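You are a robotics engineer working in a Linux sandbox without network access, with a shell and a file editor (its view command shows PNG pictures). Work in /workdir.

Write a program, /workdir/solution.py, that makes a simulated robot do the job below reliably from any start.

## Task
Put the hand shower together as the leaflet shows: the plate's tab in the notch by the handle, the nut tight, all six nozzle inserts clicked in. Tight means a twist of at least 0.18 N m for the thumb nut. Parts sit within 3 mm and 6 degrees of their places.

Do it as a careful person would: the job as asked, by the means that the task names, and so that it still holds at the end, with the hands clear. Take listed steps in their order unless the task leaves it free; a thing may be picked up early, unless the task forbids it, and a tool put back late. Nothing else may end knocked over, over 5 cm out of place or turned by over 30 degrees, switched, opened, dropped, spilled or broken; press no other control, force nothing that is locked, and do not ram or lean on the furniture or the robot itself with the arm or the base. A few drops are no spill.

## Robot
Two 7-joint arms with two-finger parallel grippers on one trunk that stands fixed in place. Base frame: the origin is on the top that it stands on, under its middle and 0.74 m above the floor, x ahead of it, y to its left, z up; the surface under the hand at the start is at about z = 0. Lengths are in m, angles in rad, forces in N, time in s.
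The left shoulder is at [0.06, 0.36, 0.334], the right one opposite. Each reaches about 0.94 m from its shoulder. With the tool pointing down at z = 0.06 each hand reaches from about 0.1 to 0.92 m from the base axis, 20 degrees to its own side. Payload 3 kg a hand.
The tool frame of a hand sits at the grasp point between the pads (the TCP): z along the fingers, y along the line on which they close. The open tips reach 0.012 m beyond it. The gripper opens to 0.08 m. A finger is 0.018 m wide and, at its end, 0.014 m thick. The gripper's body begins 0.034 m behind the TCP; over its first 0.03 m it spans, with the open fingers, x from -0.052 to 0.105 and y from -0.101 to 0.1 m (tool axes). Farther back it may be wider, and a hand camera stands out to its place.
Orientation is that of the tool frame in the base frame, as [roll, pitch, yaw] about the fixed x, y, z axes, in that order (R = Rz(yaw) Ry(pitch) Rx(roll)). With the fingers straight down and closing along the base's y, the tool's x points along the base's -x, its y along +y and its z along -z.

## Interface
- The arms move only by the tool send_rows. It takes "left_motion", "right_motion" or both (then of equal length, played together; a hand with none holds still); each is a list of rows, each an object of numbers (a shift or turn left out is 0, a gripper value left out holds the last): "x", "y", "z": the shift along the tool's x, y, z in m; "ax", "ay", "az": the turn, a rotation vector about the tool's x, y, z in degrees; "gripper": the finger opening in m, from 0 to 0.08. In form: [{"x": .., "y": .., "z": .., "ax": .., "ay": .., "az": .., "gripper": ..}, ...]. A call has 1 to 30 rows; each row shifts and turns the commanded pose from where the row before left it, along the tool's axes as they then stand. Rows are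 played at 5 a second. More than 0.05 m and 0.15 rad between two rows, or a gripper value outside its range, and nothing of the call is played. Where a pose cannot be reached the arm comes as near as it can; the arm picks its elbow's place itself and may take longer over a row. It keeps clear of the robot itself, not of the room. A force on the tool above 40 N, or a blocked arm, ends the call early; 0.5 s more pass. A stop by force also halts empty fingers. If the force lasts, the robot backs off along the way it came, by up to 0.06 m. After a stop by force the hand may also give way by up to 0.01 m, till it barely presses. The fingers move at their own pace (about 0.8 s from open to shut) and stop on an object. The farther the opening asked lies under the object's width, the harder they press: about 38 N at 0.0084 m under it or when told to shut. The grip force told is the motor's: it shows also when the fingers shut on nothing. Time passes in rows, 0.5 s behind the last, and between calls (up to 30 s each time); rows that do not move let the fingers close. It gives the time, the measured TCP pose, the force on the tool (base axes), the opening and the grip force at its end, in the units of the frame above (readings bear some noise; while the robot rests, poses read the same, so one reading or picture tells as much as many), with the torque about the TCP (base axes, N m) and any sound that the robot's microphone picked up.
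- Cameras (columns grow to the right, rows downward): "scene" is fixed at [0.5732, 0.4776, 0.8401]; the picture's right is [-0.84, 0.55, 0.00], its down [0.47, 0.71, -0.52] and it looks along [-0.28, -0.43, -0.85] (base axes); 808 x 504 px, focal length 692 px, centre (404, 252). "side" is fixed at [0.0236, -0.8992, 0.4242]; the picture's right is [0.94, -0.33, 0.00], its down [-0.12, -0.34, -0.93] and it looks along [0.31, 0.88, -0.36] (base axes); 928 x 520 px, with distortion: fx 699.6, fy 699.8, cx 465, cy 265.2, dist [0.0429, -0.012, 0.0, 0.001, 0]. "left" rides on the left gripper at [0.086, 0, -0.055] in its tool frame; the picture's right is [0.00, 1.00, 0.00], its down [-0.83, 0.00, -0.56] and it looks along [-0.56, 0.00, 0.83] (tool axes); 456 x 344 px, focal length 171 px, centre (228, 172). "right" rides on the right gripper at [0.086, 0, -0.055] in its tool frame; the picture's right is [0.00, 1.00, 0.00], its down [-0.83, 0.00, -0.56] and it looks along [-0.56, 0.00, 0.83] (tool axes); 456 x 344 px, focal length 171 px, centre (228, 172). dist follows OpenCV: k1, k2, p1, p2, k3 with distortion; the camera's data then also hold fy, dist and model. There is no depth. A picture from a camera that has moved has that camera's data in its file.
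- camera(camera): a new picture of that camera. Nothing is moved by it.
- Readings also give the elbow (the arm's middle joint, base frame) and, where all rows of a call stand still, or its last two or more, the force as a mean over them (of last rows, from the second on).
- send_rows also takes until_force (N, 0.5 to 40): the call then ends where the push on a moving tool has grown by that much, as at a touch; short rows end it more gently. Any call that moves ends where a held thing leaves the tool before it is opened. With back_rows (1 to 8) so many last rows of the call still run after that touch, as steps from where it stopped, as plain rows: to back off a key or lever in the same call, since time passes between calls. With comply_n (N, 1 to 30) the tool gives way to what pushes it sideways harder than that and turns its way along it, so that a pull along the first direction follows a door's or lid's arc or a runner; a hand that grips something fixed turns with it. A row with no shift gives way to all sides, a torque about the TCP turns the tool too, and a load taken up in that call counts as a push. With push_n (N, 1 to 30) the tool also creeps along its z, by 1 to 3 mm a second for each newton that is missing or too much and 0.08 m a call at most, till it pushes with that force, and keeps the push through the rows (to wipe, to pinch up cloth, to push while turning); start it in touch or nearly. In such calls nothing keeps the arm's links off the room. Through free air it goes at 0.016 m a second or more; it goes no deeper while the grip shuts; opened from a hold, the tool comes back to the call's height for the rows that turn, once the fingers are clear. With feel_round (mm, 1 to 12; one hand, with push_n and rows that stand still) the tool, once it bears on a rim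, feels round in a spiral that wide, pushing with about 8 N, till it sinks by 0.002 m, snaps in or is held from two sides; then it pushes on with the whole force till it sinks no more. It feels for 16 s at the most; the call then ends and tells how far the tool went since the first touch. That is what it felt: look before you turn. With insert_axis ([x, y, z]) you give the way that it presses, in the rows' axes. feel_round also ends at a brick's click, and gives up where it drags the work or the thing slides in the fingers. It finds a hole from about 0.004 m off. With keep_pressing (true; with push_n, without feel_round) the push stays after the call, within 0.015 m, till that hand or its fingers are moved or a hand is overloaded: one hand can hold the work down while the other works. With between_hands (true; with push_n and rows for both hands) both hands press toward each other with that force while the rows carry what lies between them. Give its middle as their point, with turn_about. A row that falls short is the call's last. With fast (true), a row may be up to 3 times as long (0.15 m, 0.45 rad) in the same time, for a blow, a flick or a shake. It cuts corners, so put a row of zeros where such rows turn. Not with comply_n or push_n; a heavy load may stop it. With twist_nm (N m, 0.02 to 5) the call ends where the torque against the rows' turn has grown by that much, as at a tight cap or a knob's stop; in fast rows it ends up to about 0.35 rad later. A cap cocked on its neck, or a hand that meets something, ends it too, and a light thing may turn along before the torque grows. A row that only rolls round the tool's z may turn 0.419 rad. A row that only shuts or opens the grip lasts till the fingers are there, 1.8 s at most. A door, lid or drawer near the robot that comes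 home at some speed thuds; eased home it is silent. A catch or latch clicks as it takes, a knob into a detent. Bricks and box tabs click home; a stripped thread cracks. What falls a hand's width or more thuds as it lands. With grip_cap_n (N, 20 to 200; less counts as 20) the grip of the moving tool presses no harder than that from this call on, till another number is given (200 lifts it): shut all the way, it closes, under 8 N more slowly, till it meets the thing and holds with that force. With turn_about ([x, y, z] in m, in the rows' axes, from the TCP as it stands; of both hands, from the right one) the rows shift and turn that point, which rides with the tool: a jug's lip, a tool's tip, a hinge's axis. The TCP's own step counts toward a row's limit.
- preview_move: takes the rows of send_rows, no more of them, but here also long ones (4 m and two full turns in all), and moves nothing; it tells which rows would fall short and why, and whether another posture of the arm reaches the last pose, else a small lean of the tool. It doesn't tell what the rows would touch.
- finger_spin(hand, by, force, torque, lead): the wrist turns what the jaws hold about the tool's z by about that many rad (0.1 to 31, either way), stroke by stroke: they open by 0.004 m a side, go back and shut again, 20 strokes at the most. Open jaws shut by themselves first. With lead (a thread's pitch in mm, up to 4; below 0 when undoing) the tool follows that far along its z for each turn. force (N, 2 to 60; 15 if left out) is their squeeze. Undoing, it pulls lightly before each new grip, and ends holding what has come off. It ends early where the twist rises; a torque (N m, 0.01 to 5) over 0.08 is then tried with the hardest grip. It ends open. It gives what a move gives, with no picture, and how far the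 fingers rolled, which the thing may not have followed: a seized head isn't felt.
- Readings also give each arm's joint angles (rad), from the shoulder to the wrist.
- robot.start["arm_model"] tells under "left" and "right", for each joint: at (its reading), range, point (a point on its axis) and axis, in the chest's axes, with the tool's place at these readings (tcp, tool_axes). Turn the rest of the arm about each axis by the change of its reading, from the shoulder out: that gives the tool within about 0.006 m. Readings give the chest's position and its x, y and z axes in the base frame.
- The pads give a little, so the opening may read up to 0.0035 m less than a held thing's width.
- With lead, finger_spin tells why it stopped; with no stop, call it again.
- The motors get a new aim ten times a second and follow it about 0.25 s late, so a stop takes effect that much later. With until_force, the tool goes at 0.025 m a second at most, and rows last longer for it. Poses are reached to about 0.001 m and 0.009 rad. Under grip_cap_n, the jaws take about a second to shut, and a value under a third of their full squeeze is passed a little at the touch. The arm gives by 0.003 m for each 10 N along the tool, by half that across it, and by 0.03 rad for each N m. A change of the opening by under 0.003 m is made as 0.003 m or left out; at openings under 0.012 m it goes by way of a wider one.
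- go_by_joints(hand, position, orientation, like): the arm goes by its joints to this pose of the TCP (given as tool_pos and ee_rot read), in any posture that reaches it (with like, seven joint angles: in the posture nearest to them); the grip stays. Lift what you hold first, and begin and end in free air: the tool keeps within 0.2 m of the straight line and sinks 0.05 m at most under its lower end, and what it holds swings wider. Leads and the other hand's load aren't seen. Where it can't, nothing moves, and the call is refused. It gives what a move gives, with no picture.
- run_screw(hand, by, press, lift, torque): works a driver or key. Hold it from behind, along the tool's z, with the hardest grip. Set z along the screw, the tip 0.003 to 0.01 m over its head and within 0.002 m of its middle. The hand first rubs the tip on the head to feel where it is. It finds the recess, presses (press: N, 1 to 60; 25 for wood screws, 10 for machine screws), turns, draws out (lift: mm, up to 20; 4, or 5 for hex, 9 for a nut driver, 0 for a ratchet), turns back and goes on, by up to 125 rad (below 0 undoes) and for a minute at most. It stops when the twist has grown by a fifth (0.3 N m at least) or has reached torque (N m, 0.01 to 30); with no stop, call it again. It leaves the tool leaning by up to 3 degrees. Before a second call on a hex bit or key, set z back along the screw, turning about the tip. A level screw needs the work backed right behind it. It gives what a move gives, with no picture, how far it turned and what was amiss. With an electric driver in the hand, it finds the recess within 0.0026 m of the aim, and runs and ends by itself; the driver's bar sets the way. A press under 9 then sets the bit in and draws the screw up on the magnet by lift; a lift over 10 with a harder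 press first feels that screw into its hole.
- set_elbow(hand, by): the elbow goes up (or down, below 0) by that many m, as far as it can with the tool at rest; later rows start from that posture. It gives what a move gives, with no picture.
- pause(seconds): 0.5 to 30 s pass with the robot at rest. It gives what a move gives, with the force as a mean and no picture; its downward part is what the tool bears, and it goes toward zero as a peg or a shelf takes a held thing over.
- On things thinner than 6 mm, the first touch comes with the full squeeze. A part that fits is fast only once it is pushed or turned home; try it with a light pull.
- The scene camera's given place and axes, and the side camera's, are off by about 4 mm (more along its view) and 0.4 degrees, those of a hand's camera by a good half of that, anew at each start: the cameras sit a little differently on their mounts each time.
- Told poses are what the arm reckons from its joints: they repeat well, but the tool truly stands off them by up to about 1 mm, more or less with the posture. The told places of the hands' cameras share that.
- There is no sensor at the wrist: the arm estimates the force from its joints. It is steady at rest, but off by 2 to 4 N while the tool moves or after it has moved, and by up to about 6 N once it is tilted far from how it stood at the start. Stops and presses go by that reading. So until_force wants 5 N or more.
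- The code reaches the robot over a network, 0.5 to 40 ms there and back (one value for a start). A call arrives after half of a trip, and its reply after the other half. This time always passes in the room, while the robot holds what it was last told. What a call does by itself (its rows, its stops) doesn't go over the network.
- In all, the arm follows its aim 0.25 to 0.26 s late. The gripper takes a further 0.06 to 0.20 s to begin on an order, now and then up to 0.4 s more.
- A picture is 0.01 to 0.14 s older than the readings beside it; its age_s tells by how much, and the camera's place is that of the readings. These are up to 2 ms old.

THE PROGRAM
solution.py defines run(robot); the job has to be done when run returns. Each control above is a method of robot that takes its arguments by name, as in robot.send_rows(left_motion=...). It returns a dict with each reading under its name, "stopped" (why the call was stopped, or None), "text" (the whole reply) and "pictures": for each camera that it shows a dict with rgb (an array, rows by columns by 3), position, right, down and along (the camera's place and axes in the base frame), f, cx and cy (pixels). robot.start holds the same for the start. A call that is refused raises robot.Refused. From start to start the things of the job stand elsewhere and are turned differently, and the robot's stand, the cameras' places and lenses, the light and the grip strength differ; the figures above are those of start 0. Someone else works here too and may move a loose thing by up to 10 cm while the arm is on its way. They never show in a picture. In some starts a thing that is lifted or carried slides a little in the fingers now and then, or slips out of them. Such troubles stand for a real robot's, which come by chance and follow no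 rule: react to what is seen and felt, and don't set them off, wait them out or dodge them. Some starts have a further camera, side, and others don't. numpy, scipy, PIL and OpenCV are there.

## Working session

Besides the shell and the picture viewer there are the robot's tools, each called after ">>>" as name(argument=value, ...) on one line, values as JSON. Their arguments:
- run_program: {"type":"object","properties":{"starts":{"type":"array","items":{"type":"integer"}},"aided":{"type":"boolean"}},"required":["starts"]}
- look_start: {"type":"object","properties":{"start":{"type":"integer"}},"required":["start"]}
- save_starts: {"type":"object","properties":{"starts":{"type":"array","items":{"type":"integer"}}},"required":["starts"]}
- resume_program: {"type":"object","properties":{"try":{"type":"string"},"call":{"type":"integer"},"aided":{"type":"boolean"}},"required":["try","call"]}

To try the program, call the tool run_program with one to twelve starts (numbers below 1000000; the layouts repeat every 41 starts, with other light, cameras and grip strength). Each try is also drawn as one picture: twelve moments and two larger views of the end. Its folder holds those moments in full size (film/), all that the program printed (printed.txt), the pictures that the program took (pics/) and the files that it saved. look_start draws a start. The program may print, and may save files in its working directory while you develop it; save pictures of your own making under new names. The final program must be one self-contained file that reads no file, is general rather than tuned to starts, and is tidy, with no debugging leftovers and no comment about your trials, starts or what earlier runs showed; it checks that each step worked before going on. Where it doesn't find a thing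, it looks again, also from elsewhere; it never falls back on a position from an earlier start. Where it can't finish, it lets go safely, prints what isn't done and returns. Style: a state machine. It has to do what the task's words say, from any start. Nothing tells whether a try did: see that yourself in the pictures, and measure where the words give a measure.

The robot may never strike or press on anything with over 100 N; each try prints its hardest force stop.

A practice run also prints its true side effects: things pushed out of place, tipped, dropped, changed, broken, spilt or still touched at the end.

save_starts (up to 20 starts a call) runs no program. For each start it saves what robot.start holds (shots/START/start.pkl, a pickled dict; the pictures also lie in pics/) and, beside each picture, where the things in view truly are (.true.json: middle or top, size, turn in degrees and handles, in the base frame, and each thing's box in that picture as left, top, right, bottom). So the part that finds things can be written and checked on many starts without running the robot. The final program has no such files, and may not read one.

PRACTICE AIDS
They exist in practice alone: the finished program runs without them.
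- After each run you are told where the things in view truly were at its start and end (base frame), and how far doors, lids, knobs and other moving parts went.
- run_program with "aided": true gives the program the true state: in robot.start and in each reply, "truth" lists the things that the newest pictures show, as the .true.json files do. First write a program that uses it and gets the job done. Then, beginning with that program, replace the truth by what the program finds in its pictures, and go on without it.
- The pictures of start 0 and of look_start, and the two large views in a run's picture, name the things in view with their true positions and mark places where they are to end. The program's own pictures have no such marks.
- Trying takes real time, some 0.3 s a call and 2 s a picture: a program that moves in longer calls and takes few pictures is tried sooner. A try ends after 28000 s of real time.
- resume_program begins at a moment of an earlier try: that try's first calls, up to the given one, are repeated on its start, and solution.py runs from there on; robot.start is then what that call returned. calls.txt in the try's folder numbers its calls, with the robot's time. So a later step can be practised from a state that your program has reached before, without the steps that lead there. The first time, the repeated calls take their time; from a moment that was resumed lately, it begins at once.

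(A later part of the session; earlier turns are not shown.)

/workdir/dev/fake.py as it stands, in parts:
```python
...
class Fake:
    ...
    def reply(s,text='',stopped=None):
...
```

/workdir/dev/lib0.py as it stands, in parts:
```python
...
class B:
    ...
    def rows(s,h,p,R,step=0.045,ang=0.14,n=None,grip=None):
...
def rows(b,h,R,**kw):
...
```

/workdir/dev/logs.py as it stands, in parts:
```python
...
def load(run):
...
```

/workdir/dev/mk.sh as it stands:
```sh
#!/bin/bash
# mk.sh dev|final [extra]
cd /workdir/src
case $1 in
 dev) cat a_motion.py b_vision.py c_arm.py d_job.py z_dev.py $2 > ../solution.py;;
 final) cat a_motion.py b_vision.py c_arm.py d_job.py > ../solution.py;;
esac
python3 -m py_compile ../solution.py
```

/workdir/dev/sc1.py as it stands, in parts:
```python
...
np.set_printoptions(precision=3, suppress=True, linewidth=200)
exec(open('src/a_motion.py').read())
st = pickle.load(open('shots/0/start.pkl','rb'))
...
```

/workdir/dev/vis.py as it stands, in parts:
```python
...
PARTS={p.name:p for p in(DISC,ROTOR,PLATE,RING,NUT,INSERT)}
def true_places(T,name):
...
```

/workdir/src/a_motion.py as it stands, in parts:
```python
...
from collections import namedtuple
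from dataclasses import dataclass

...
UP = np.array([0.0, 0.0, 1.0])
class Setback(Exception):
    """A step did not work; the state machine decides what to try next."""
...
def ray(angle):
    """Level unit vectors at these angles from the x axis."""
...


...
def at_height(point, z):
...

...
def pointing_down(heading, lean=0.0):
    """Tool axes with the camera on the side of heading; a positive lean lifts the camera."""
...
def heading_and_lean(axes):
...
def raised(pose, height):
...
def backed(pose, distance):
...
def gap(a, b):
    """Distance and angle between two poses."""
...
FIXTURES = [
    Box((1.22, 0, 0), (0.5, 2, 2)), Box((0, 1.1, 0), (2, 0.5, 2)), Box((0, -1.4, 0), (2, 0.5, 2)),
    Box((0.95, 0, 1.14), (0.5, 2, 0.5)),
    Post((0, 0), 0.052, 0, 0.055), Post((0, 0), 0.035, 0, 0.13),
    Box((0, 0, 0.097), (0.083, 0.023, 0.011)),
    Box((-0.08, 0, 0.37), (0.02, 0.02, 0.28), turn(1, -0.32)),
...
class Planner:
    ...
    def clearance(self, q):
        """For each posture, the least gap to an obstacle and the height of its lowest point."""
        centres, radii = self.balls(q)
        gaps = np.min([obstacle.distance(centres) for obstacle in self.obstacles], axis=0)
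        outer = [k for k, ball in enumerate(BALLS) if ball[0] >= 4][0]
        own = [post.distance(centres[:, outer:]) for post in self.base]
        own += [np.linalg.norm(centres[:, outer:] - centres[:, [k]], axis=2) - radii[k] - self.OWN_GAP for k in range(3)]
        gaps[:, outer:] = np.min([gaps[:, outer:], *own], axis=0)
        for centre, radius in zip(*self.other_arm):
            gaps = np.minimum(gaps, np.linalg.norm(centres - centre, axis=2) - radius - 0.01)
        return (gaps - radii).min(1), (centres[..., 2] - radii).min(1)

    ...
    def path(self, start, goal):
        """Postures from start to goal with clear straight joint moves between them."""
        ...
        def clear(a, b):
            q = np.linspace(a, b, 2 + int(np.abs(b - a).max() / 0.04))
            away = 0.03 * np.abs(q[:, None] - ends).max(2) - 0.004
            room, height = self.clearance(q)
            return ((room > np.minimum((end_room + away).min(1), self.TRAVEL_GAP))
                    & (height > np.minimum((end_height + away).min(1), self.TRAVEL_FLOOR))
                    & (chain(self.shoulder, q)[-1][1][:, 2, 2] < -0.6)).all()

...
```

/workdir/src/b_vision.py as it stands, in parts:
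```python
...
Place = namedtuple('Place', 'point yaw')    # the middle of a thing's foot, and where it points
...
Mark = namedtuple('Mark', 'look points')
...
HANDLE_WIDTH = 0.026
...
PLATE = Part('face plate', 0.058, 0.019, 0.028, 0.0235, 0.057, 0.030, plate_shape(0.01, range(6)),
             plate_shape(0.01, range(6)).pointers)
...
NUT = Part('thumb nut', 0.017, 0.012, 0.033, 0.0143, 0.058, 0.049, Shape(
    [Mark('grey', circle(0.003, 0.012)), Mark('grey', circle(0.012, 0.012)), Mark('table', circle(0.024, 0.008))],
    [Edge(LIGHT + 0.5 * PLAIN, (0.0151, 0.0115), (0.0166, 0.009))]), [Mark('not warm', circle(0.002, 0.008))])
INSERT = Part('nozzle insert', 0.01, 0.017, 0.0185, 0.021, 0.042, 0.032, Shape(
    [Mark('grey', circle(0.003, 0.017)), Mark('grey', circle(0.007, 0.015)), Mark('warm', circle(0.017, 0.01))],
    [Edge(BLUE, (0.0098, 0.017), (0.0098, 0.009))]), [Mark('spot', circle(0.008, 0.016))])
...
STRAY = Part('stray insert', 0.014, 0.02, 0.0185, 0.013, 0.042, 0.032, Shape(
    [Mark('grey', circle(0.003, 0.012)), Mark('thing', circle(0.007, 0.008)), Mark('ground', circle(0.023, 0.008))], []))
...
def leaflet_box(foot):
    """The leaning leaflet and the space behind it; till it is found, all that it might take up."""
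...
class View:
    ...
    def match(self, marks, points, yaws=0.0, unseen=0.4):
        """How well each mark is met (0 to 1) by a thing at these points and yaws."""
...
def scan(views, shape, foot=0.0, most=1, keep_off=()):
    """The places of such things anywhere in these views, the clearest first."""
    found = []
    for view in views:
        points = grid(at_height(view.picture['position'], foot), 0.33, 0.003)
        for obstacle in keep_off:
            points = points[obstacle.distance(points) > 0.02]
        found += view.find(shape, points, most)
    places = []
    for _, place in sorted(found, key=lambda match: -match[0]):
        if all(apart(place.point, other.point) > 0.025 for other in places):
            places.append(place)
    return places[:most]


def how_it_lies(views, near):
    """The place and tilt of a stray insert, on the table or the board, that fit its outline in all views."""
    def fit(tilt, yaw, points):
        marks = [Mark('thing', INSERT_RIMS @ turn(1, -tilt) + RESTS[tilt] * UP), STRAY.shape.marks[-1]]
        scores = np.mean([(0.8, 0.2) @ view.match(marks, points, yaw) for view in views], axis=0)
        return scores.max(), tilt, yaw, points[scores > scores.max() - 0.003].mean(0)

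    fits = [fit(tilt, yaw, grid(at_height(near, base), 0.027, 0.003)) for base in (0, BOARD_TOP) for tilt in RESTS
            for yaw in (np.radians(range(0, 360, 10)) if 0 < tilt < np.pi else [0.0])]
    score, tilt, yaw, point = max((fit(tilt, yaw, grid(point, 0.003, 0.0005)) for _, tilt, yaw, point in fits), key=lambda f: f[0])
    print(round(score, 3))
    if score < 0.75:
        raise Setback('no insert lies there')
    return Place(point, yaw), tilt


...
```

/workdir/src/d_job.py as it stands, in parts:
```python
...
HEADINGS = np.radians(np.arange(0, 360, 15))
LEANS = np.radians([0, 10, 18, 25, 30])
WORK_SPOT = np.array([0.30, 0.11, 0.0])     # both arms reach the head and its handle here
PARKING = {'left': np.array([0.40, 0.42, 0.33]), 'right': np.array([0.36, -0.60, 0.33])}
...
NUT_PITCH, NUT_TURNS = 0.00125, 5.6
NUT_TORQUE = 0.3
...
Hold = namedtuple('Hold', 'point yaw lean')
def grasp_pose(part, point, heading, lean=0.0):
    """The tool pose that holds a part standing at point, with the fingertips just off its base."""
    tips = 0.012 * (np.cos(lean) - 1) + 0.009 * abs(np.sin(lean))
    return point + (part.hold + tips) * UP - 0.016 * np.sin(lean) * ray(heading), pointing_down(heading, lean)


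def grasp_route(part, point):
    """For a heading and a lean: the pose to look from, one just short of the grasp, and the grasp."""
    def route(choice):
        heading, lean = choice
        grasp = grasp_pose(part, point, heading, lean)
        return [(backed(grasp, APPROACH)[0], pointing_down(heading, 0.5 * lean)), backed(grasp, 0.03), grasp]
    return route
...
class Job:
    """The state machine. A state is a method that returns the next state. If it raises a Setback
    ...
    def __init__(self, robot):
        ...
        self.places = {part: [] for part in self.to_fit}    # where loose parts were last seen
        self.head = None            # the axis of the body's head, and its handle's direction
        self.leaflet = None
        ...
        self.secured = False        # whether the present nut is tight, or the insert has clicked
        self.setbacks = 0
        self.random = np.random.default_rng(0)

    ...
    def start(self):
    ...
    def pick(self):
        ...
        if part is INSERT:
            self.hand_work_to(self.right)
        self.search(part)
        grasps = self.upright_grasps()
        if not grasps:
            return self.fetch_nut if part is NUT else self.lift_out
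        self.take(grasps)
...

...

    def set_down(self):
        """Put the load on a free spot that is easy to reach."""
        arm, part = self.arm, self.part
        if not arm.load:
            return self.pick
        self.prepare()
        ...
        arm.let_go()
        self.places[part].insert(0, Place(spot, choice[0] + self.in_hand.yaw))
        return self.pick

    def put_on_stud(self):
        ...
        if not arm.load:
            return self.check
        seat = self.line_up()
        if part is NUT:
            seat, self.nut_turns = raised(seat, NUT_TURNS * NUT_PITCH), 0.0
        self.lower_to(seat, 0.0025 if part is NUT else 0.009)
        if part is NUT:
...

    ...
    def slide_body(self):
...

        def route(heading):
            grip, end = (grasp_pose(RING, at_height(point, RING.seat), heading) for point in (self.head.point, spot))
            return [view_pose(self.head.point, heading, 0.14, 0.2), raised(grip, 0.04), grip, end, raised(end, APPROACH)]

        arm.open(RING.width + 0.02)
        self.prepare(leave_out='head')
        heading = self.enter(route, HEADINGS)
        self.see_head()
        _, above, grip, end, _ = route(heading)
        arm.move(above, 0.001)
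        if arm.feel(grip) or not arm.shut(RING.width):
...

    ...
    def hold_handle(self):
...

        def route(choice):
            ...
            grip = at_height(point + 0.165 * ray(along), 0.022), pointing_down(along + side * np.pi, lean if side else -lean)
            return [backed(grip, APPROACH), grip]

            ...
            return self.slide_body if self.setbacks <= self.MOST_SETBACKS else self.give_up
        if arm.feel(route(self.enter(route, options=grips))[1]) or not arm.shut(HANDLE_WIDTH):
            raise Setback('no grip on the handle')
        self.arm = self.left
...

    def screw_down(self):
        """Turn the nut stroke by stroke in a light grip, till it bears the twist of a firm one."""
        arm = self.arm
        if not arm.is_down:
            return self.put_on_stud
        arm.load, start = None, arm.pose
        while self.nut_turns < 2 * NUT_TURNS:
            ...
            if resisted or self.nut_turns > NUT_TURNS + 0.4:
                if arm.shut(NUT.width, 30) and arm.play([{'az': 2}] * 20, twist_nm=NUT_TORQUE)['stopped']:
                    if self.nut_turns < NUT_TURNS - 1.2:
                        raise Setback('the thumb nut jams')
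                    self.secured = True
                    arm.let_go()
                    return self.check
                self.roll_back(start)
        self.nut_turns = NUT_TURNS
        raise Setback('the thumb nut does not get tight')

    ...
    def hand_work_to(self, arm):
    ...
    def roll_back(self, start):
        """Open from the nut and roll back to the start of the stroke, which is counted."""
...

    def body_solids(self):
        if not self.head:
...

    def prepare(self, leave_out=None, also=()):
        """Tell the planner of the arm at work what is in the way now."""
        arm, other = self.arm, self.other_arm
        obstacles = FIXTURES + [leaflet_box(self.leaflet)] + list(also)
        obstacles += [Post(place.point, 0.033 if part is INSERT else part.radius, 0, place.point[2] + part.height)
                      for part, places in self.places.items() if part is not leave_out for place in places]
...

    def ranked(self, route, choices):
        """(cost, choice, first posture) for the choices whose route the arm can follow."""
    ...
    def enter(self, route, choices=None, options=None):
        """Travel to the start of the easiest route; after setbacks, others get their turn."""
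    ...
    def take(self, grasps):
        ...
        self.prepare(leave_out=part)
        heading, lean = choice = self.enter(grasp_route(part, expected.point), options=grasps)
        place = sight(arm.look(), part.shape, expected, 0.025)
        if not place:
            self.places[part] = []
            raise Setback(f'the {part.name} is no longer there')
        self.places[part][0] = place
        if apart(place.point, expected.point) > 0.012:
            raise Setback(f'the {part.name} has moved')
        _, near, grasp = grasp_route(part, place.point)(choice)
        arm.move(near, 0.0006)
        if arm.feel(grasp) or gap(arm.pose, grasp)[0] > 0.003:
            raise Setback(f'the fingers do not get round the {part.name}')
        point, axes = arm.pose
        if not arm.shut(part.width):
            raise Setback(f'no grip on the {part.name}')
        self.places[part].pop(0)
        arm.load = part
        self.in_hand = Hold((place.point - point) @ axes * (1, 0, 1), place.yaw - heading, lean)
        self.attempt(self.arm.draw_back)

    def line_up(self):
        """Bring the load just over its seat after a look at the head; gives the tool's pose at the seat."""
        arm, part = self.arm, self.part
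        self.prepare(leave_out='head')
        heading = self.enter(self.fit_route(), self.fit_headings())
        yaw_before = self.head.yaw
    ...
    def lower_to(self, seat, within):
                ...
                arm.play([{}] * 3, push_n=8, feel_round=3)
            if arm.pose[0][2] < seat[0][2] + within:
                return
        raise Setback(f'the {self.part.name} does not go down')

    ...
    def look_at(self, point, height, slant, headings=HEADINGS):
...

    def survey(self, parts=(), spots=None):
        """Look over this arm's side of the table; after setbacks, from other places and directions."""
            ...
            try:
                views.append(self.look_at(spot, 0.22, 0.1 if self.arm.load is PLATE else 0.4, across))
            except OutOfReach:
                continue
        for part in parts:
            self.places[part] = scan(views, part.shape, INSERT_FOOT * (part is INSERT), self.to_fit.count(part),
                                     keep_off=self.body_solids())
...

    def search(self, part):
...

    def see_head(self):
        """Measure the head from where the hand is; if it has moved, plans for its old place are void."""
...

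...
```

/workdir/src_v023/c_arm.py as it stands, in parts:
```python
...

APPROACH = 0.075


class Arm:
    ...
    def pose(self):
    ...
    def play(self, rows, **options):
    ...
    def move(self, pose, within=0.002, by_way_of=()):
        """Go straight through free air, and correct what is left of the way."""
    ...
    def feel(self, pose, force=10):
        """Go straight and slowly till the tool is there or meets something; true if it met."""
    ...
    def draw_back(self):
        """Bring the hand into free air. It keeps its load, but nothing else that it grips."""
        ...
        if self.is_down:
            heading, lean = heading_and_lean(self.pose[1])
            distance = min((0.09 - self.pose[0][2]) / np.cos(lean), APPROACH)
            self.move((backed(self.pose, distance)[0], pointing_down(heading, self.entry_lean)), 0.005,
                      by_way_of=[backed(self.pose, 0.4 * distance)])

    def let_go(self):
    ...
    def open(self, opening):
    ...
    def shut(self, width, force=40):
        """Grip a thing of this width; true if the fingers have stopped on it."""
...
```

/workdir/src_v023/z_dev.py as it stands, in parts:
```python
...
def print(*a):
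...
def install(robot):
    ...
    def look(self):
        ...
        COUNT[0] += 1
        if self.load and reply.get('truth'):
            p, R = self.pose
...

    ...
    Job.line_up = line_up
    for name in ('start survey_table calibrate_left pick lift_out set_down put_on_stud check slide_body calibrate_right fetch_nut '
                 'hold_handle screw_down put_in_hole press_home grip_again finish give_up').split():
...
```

```bash
cd /workdir && python - <<'EOF'
def sub(path, old, new):
    s = open(path).read()
    assert s.count(old) == 1, (path, old, s.count(old))
    open(path, 'w').write(s.replace(old, new))
a,b,c,d=('src/a_motion.py','src/b_vision.py','src/c_arm.py','src/d_job.py')
sub(a, "- radius - 0.01)", "- radius - 0.018)")
sub(a, "[:, 2, 2] < -0.6)", "[:, 2, 2] < -0.5)")
sub(c, '''APPROACH = 0.075

''', '''
def clear_of(pose):
    """The point in free air from which the tool comes down to this pose."""
    point = backed(pose, min(0.075, (0.09 - pose[0][2]) / -pose[1][2, 2]))[0]
    return at_height(point, max(point[2], 0.083))

''')
sub(c, '''            heading, lean = heading_and_lean(self.pose[1])
            distance = min((0.09 - self.pose[0][2]) / np.cos(lean), APPROACH)
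            self.move((backed(self.pose, distance)[0], pointing_down(heading, self.entry_lean)), 0.005,
                      by_way_of=[backed(self.pose, 0.4 * distance)])
''', '''            clear = clear_of(self.pose), pointing_down(heading_and_lean(self.pose[1])[0], self.entry_lean)
            self.move(clear, 0.005, by_way_of=[backed(self.pose, 0.4 * gap(self.pose, clear)[0])])
''')
sub(d, "[(backed(grasp, APPROACH)[0], pointing_down(heading, 0.5 * lean))", "[(clear_of(grasp), pointing_down(heading, 0.5 * lean))")
sub(d, "raised(end, APPROACH)]", "raised(end, 0.04)]")
sub(d, "return [backed(grip, APPROACH), grip]", "return [(clear_of(grip), grip[1]), backed(grip, 0.04), grip]")
sub(d, '''        if arm.feel(route(self.enter(route, options=grips))[1]) or not arm.shut(HANDLE_WIDTH):
''', '''        self.prepare(leave_out='head')
        _, near, grip = route(self.enter(route, options=grips))
        arm.move(near)
        if arm.feel(grip) or not arm.shut(HANDLE_WIDTH):
''')
sub(d, '''    return point + (part.hold + tips) * UP - 0.016 * np.sin(lean) * ray(heading), pointing_down(heading, lean)
''', '''    short = (0.004 if part is STRAY else 0.016) * np.sin(lean)
    return point + (part.hold + tips) * UP - short * ray(heading), pointing_down(heading, lean)
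''')
sub(d, '''WORK_SPOT =''', '''TURNING_LEANS = np.radians([-25, 52])       # the farthest that the hand can lean either way on the table
WORK_SPOT =''')
sub(d, '''        self.head = None    ''', '''        self.strays = []            # where a dropped insert may lie
        self.head = None    ''')
sub(d, '''        self.setbacks = 0
        self.random''', '''        self.misfits = 0            # how often the load has not gone down, since it was grasped
        self.setbacks = 0
        self.random''')
sub(d, '''            self.hand_work_to(self.right)
        self.search(part)
''', '''            self.hand_work_to(self.right)
            if len(self.places[INSERT]) < len(self.to_fit):
                return self.fetch_stray
        self.search(part)
''')
sub(d, '''    def set_down(self):
        """Put the load on a free spot that is easy to reach."""
        arm, part = self.arm, self.part
        if not arm.load:
''', '''    def fetch_stray(self):
        """Take up a dropped insert. One that stands free and upright goes to its hole. Else it is
        taken with the hand leaning one way, to be set down leaning the other, or just moved clear."""
        arm = self.arm
        arm.open(INSERT.width + 0.016)
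        views, place, tilt = self.find_stray()
        floor = 'ground' if place.point[2] else 'table'
        free = np.mean([view.match([Mark(floor, np.array([0.02, 0.035, 0.05])[:, None] * ray(0))], place.point, HEADINGS, 1)[0]
                        for view in views], axis=0)
        part, grasps = STRAY if tilt else INSERT, []
        if floor == 'table' and free.min() > 0.75:
            yaws = [place.yaw] if 0 < tilt < np.pi else HEADINGS
            choices = [(yaw + k * np.pi, TURNING_LEANS[k] * bool(tilt)) for yaw in yaws for k in (0, 1)]
            grasps = self.ranked(grasp_route(part, place.point), choices)
        if not grasps:
            part, place = STRAY, Place(place.point + 0.012 * free @ ray(HEADINGS) / len(free), 0.0)
            room = np.roll(free, 6) + np.roll(free, -6) + np.roll(free, 5) + np.roll(free, -5) + np.roll(free, 7) + np.roll(free, -7)
            headings = HEADINGS[room > room.max() - 0.1 * (1 + self.setbacks)]
            grasps = self.ranked(grasp_route(part, place.point), [(heading, 0.0) for heading in headings])
        self.grasp(part, place, self.enter(grasp_route(part, place.point), [], grasps))
        if self.in_hand.lean:
            self.in_hand = self.in_hand._replace(lean=TURNING_LEANS.sum() - self.in_hand.lean)
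        return self.put_in_hole if part is INSERT else self.set_down

    def set_down(self):
        """Put the load on a free spot that is easy to reach."""
        arm, part = self.arm, self.arm.load
        if not part:
''')
sub(d, '''        self.places[part].insert(0, Place(spot, choice[0] + self.in_hand.yaw))
''', '''        (self.strays if self.part is INSERT else self.places[part]).insert(0, Place(spot, choice[0] + self.in_hand.yaw))
''')
sub(d, '''            return self.check
        seat = self.line_up()
        if part is NUT:''', '''            return self.check
        if self.misfits >= 2:
            return self.set_down
        seat = self.line_up()
        if part is NUT:''')
sub(d, '''            return self.check
        seat = self.line_up()
        arm.clicked = False
''', '''            return self.check
        if self.misfits >= 2:
            return self.set_down
        seat = self.line_up()
''')
sub(d, '''        arm = self.arm
        for attempt in range(3):
''', '''        arm = self.arm
        arm.clicked = False
        for attempt in range(3):
''')
sub(d, '''            if arm.pose[0][2] < seat[0][2] + within:
                return
''', '''            if arm.clicked or arm.pose[0][2] < seat[0][2] + within:
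                return
        self.misfits += 1
''')
sub(d, '''                if arm.shut(NUT.width, 30) and arm.play([{'az': 2}] * 20, twist_nm=NUT_TORQUE)['stopped']:
                    if self.nut_turns < NUT_TURNS - 1.2:
                        raise Setback('the thumb nut jams')
                    self.secured = True
                    arm.let_go()
                    return self.check
                self.roll_back(start)
''', '''                if all(self.bears_twist(start, rows) for rows in (25, 8, 8)):
                    if self.nut_turns < NUT_TURNS - 1.2:
                        raise Setback('the thumb nut jams')
                    self.secured = True
                    arm.let_go()
                    return self.check
''')
sub(d, '''    def body_solids(self):''', '''    def bears_twist(self, start, rows):
        """Whether the nut, firmly gripped and slowly turned, stops the hand within so many rows."""
        stopped = self.arm.shut(NUT.width, 30) and self.arm.play([{'az': 2}] * rows, twist_nm=NUT_TORQUE)['stopped']
        self.roll_back(start)
        return stopped

    def body_solids(self):''')
sub(d, '''        obstacles = FIXTURES + [leaflet_box(self.leaflet)] + list(also)
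''', '''        obstacles = FIXTURES + [leaflet_box(self.leaflet)] + other.planner.base + list(also)
''')
sub(d, '''        heading, lean = choice = self.enter(grasp_route(part, expected.point), options=grasps)
''', '''        choice = self.enter(grasp_route(part, expected.point), options=grasps)
''')
sub(d, "            self.places[part] = []\n", "            self.places[part].pop(0)\n")
sub(d, '''            raise Setback(f'the {part.name} has moved')
        _, near, grasp = grasp_route(part, place.point)(choice)
        arm.move(near, 0.0006)
        if arm.feel(grasp) or gap(arm.pose, grasp)[0] > 0.003:
            raise Setback(f'the fingers do not get round the {part.name}')
        point, axes = arm.pose
        if not arm.shut(part.width):
            raise Setback(f'no grip on the {part.name}')
        self.places[part].pop(0)
        arm.load = part
        self.in_hand = Hold((place.point - point) @ axes * (1, 0, 1), place.yaw - heading, lean)
        self.attempt(self.arm.draw_back)
''', '''            raise Setback(f'the {part.name} has moved')
        self.grasp(part, place, choice)
        self.places[part].pop(0)

    def grasp(self, part, place, choice):
        arm, (heading, lean) = self.arm, choice
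        _, near, grasp = grasp_route(part, place.point)(choice)
        arm.move(near, 0.0006)
        arm.feel(grasp)
        point, axes = arm.pose
        if gap(arm.pose, grasp)[0] > 0.0025:
            raise Setback(f'the fingers do not get round the {part.name}')
        if not arm.shut(part.width):
            raise Setback(f'no grip on the {part.name}')
        arm.load, self.misfits = part, 0
        self.in_hand = Hold((place.point - point) @ axes * (1, 0, 1), place.yaw - heading, lean)
        self.attempt(arm.draw_back)
''')
sub(d, '''            try:
                views.append(self.look_at(spot, 0.22, 0.1 if self.arm.load is PLATE else 0.4, across))
            except OutOfReach:
                continue
''', '''            views += self.looks_at(spot, 0.22, 0.1 if self.arm.load is PLATE else 0.4, [across, HEADINGS], most=1)
''')
sub(d, '''    def survey(self, parts''', '''    def looks_at(self, point, height, slant, heading_sets, most):
        """Views of a point, one for each set of headings that is in reach."""
        views = []
        for headings in heading_sets:
            if len(views) < most:
                with suppress(OutOfReach):
                    views.append(self.look_at(point, height, slant, headings))
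        return views

    def survey(self, parts''')
sub(a, "from dataclasses", "from contextlib import suppress\nfrom dataclasses")
sub(d, '''    def see_head(self):''', '''    def find_stray(self):
        """Views of a dropped insert from all round, its place and its tilt."""
        if not self.strays:
            self.prepare()
            self.strays = scan(self.survey(), STRAY.shape, most=3, keep_off=self.arm.planner.obstacles)
        while self.strays:
            near = self.strays.pop(0).point
            views = self.looks_at(near, 0.085, 0.65, HEADINGS.reshape(4, -1), most=4)
            lie = len(views) > 1 and how_it_lies(views, near)
            if lie:
                return views, *lie
        raise Setback('a nozzle insert is not in sight')

    def see_head(self):''')
sub(b, '''    if score < 0.75:
        raise Setback('no insert lies there')
    return Place(point, yaw), tilt
''', '''    return (Place(point, yaw), tilt) if score > 0.75 else None
''')
sub(b, "obstacle.distance(points) > 0.02]", "obstacle.distance(points) > 0.006]")
sub(d, "0.033 if part is INSERT else part.radius", "0.02 if part is INSERT else part.radius")
sub('src/z_dev.py', "lift_out set_down", "lift_out fetch_stray set_down")
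sub('src/z_dev.py', "if self.load and reply.get('truth'):", "if self.load and reply.get('truth') and JOB.in_hand:")
EOF
grep -n "APPROACH" src/[a-d]_*.py; cat src/b_stub.py; dev/mk.sh dev && OMP_NUM_THREADS=1 timeout 550 python dev/fake.py 22 13 3 2 5 8
```

```text
TRUTH = []
class View:
    def __init__(self, picture, mount, load=None):
        self.truth, self.mount = list(TRUTH), mount
    def match(self, marks, point, yaw, unseen):
        return np.array([float(any(apart(p.point, point) < .004 and abs(p.point[2] - point[2]) < .009 for n in NAMES.values() for p in true_places(self, n) if n != 'shower body'))])
NAMES = {id(p.shape): p.name for p in (DISC, ROTOR, PLATE, RING, NUT, INSERT)}
def true_places(view, name):
    out = []
    for t in view.truth:
        if t['name'] == name:
            yaw = np.radians(t['yaw'])
            back = {'shower body': 0.073, 'face plate': 0.0035}.get(name, 0)
            p = at_height(np.array(t['centre']) - back * ray(yaw), t['foot_top_z'][0])
            if name == 'leaflet':
                yaw += np.pi / 2
                p = p - 0.0965 * ray(yaw)
            out.append(Place(p, yaw))
    return out
def sight(view, shape, guess, reach):
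    near = [p for p in true_places(view, NAMES.get(id(shape), 'shower body')) if apart(p.point, guess.point) < reach and abs(p.point[2] - guess.point[2]) < 0.009]
    return min(near, key=lambda p: apart(p.point, guess.point)) if near else None
def scan(views, shape, foot=0.0, most=1, keep_off=()):
    return [p for v in views[:1] for p in true_places(v, NAMES.get(id(shape), 'shower body')) if p.point[2] < 0.01][:most]
def find_leaflet(views):
    return true_places(views[0], 'leaflet')[0]
def fit_mount(views, shape, places):
    return np.zeros(6), places[-1]
22 cpu 8 sim 614 calls 290 pics 54 ['The hand shower is put together.']
13 cpu 16 sim 678 calls 325 pics 56 ['The hand shower is put together.']
3 cpu 8 sim 590 calls 280 pics 54 ['The hand shower is put together.']
2 cpu 9 sim 614 calls 291 pics 54 ['The hand shower is put together.']
5 cpu 10 sim 626 calls 298 pics 55 ['The hand shower is put together.']
8 cpu 9 sim 590 calls 282 pics 54 ['The hand shower is put together.']
```

```bash
cd /workdir && cat > dev/resume.py <<'EOF'
# resume.py run 'pattern' [k]  -> src/t_state.py, prints the call number
import sys,re; sys.path.insert(0,'/workdir/dev')
from vis import *
run,pat=sys.argv[1:3];k=int(sys.argv[3]) if len(sys.argv)>3 else 0
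line=[l for l in open(f'/workdir/runs/{run}/x_dev.txt') if l.startswith('== '+pat)][k]
t=float(re.search(r't=([\d.]+)',line).group(1))
calls=[l.split() for l in open(f'/workdir/runs/{run}/calls.txt')]
n=max(int(c[0]) for c in calls if float(c[1])<=t+.01)
L=logs.load(run);E=[e for e in L if e['t']<=t];N=[e for e in L if e['t']>t][0]
M={h:([e['mount'] for e in L if e['hand']==h and e['t']<=N['t']] or [np.zeros(6)])[-1].tolist() for h in('left','right')}
leaf=[p for e in L for p in true_places(e['truth'],'leaflet')][0]
places={}
for name,P in PARTS.items():
    for e in L:
        if e['t']>t: break
        f=[p for p in true_places(e['truth'],name) if p.point[2]<.008]
        if name=='nozzle insert':
            if len(f)>len(places.get(name,[])) or len(f)==N['left']: places[name]=f
        elif true_places(e['truth'],name): places[name]=f
pl={n:[(p.point.tolist(),float(p.yaw)) for p in v] for n,v in places.items()}
open('/workdir/src/t_state.py','w').write(f'''

def restore(job):
    job.left.mount, job.right.mount = np.array({M['left']}), np.array({M['right']})
    job.leaflet = Place(np.array({leaf.point.tolist()}), {leaf.yaw})
    job.head = Place(np.array({N['head'][0].tolist()}), {N['head'][1]})
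    job.to_fit = job.to_fit[-{N['left']}:]
    job.empty_holes = {N['empty']}
    job.arm = job.{E[-1]['hand']}
    for part in set(job.to_fit):
        job.places[part] = [Place(np.array(p), y) for p, y in {pl}.get(part.name, [])]
    job.start = job.{pat.split()[0]}


def run(robot):
    global JOB
    if 'arm_model' not in robot.start:
        robot.start['arm_model'] = ARM_MODEL
    install(robot)
    JOB = Job(robot)
    restore(JOB)
    tamper(JOB)
    JOB.run()
''')
print(line.strip(),'call',n,{k:len(v) for k,v in pl.items()})
EOF
python dev/resume.py 024_start9 'pick nozzle' 0
cat > src/t_tamper.py <<'EOF'


def tamper(job):
    spots = [(0.36, -0.24, 0.05, 0.6), (0.3, -0.62, 0.06, 0.9), (0.42, -0.1, 0.10, 0.0), (0.25, -0.52, 0.045, 0.8), (0.385, -0.40, 0.06, 0.6), (0.42, 0.0, 0.06, 0.9)]
    real = job.put_in_hole
    def put_in_hole():
        arm = job.arm
        if len(spots) == len(job.to_fit):
            spot = spots.pop(0)
            job.prepare()
            h = job.enter(lambda h: [(np.array([spot[0], spot[1], 0.11]), pointing_down(h, spot[3]))], HEADINGS)
            arm.move((np.array(spot[:3]), pointing_down(h, spot[3])))
            arm.open(0.04)
            arm.draw_back()
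        return real()
    job.put_in_hole = put_in_hole
EOF
dev/mk.sh dev "t_state.py t_tamper.py"
```

```text
== pick nozzle insert t=410.9 cpu=20 turns=5.62 call 291 {'flow disc': 0, 'rotor': 0, 'face plate': 0, 'spray ring': 0, 'thumb nut': 0, 'nozzle insert': 6}
```

>>> resume_program(try="024_start9", call=291, aided=true)

```text
start 9: the program ran to its end; ended at 1819 s after 1122 calls; force stops 1, the hardest at 54 N; side effects: none; picture: runs/028_start9/film.png
truly, at the start (base frame, m): shower body middle [0.232, -0.282, 0.028], turned -100.0 degrees; flow disc middle [0.113, -0.043, 0.005], turned -76.0 degrees; rotor middle [0.137, 0.069, 0.006], turned -73.0 degrees; face plate middle [0.378, 0.062, 0.01], turned -95.0 degrees; spray ring middle [0.204, 0.155, 0.004], turned -54.0 degrees; nozzle insert middle [0.349, -0.375, 0.015], turned -90.0 degrees; nozzle insert middle [0.349, -0.43, 0.015], turned -90.0 degrees; nozzle insert middle [0.349, -0.485, 0.015], turned -90.0 degrees; nozzle insert middle [0.401, -0.375, 0.015], turned -90.0 degrees; nozzle insert middle [0.401, -0.43, 0.015], turned -90.0 degrees; nozzle insert middle [0.401, -0.485, 0.015], turned -90.0 degrees; thumb nut middle [0.134, -0.508, 0.006], turned -111.0 degrees; leaflet middle [0.593, -0.165, 0.133], turned -89.0 degrees
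truly, at the end (base frame, m): shower body middle [0.288, 0.047, 0.028], turned -97.0 degrees; flow disc middle [0.296, 0.119, 0.017], turned -132.0 degrees; rotor middle [0.297, 0.119, 0.027], turned 53.0 degrees; face plate middle [0.297, 0.116, 0.04], turned -96.0 degrees; spray ring middle [0.297, 0.119, 0.044], turned -113.0 degrees; nozzle insert middle [0.312, 0.085, 0.041], turned -33.0 degrees; nozzle insert middle [0.335, 0.115, 0.041], turned 13.0 degrees; nozzle insert middle [0.319, 0.15, 0.041], turned -20.0 degrees; nozzle insert middle [0.282, 0.154, 0.041], turned -32.0 degrees; nozzle insert middle [0.259, 0.124, 0.041], turned -57.0 degrees; nozzle insert middle [0.274, 0.089, 0.041], turned -55.0 degrees; thumb nut middle [0.297, 0.12, 0.055], turned -175.0 degrees
0.839
0.895
0.89
0.853
0.851
0.828
0.839
set_down: the stray insert left the fingers
fetch_stray: a nozzle insert is not in sight
0.847
0.786
fetch_stray: the right arm finds no way there
0.918
fetch_stray: the right arm finds no way there
0.817
0.867
fetch_stray: a nozzle insert is not in sight
0.809
0.878
fetch_stray: a nozzle insert is not in sight
0.286
fetch_stray: a nozzle insert is not in sight
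0.807
put_in_hole: the nozzle insert left the fingers
fetch_stray: a nozzle insert is not in sight
0.841
0.881
0.857
0.897
fetch_stray: a nozzle insert is not in sight
0.852
the stray insert left the fingers
fetch_stray: a nozzle insert is not in sight
0.861
0.846
0.864
0.876
0.821
0.872
fetch_stray: a nozzle insert is not in sight
0.854
the stray insert left the fingers
fetch_stray: a nozzle insert is not in sight
0.83
0.873
0.837
0.851
The hand shower is put together.
```

```bash
cd /workdir; ls; ls src dev runs | head -120; wc -l src/*.py; cat dev/mk.sh
```

```text
__pycache__
dev
pics
runs
shots
solution.py
src
src_v023
start0
dev:
cal_left1.npy
e1.py
e2.py
e3.py
e4.py
e5.py
exp.sh
f1.py
f2.py
f3.py
f4.py
fake.py
geo.py
kin0.py
lib0.py
logs.py
m.png
m2.png
mk.sh
mont.py
resume.py
sc0.png
sc1.png
sc1.py
sc2.png
sc3.png
sum.py
sum2.py
t1.py
t10.py
t11.py
t12.py
t2.py
t3.py
t4.py
t5.py
t6.py
t7.py
t8.py
t9.py
v0.py
v1.py
v2.py
v3.py
v4.py
v5.py
v6.py
v7.py
v8.py
vis.py

runs:
002_start1
005_start1
006_start13
007_start1
008_start1
009_start1
010_start1
011_start1
012_start1
013_start1
014_start1
015_start1
016_start1
017_start13
018_start13
019_start1
020_start1
021_start1
022_start0
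022_start13
022_start22
022_start7
023_start13
023_start2
023_start22
023_start3
024_start10
024_start2
024_start22
024_start4
024_start5
024_start6
024_start8
024_start9
025_start8
026_start8
027_start10
027_start6
027_start9
028_start9

src:
a_motion.py
b_stub.py
b_vision.py
c_arm.py
d_job.py
t_drop.py
t_ins.py
t_state.py
t_tamper.py
z_dev.py
  318 src/a_motion.py
   29 src/b_stub.py
  284 src/b_vision.py
  146 src/c_arm.py
  604 src/d_job.py
   57 src/t_drop.py
   55 src/t_ins.py
   23 src/t_state.py
   16 src/t_tamper.py
   94 src/z_dev.py
 1626 total
#!/bin/bash
# mk.sh dev|final [extra]
cd /workdir/src
case $1 in
 dev) cat a_motion.py b_vision.py c_arm.py d_job.py z_dev.py $2 > ../solution.py;;
 final) cat a_motion.py b_vision.py c_arm.py d_job.py > ../solution.py;;
esac
python3 -m py_compile ../solution.py
```

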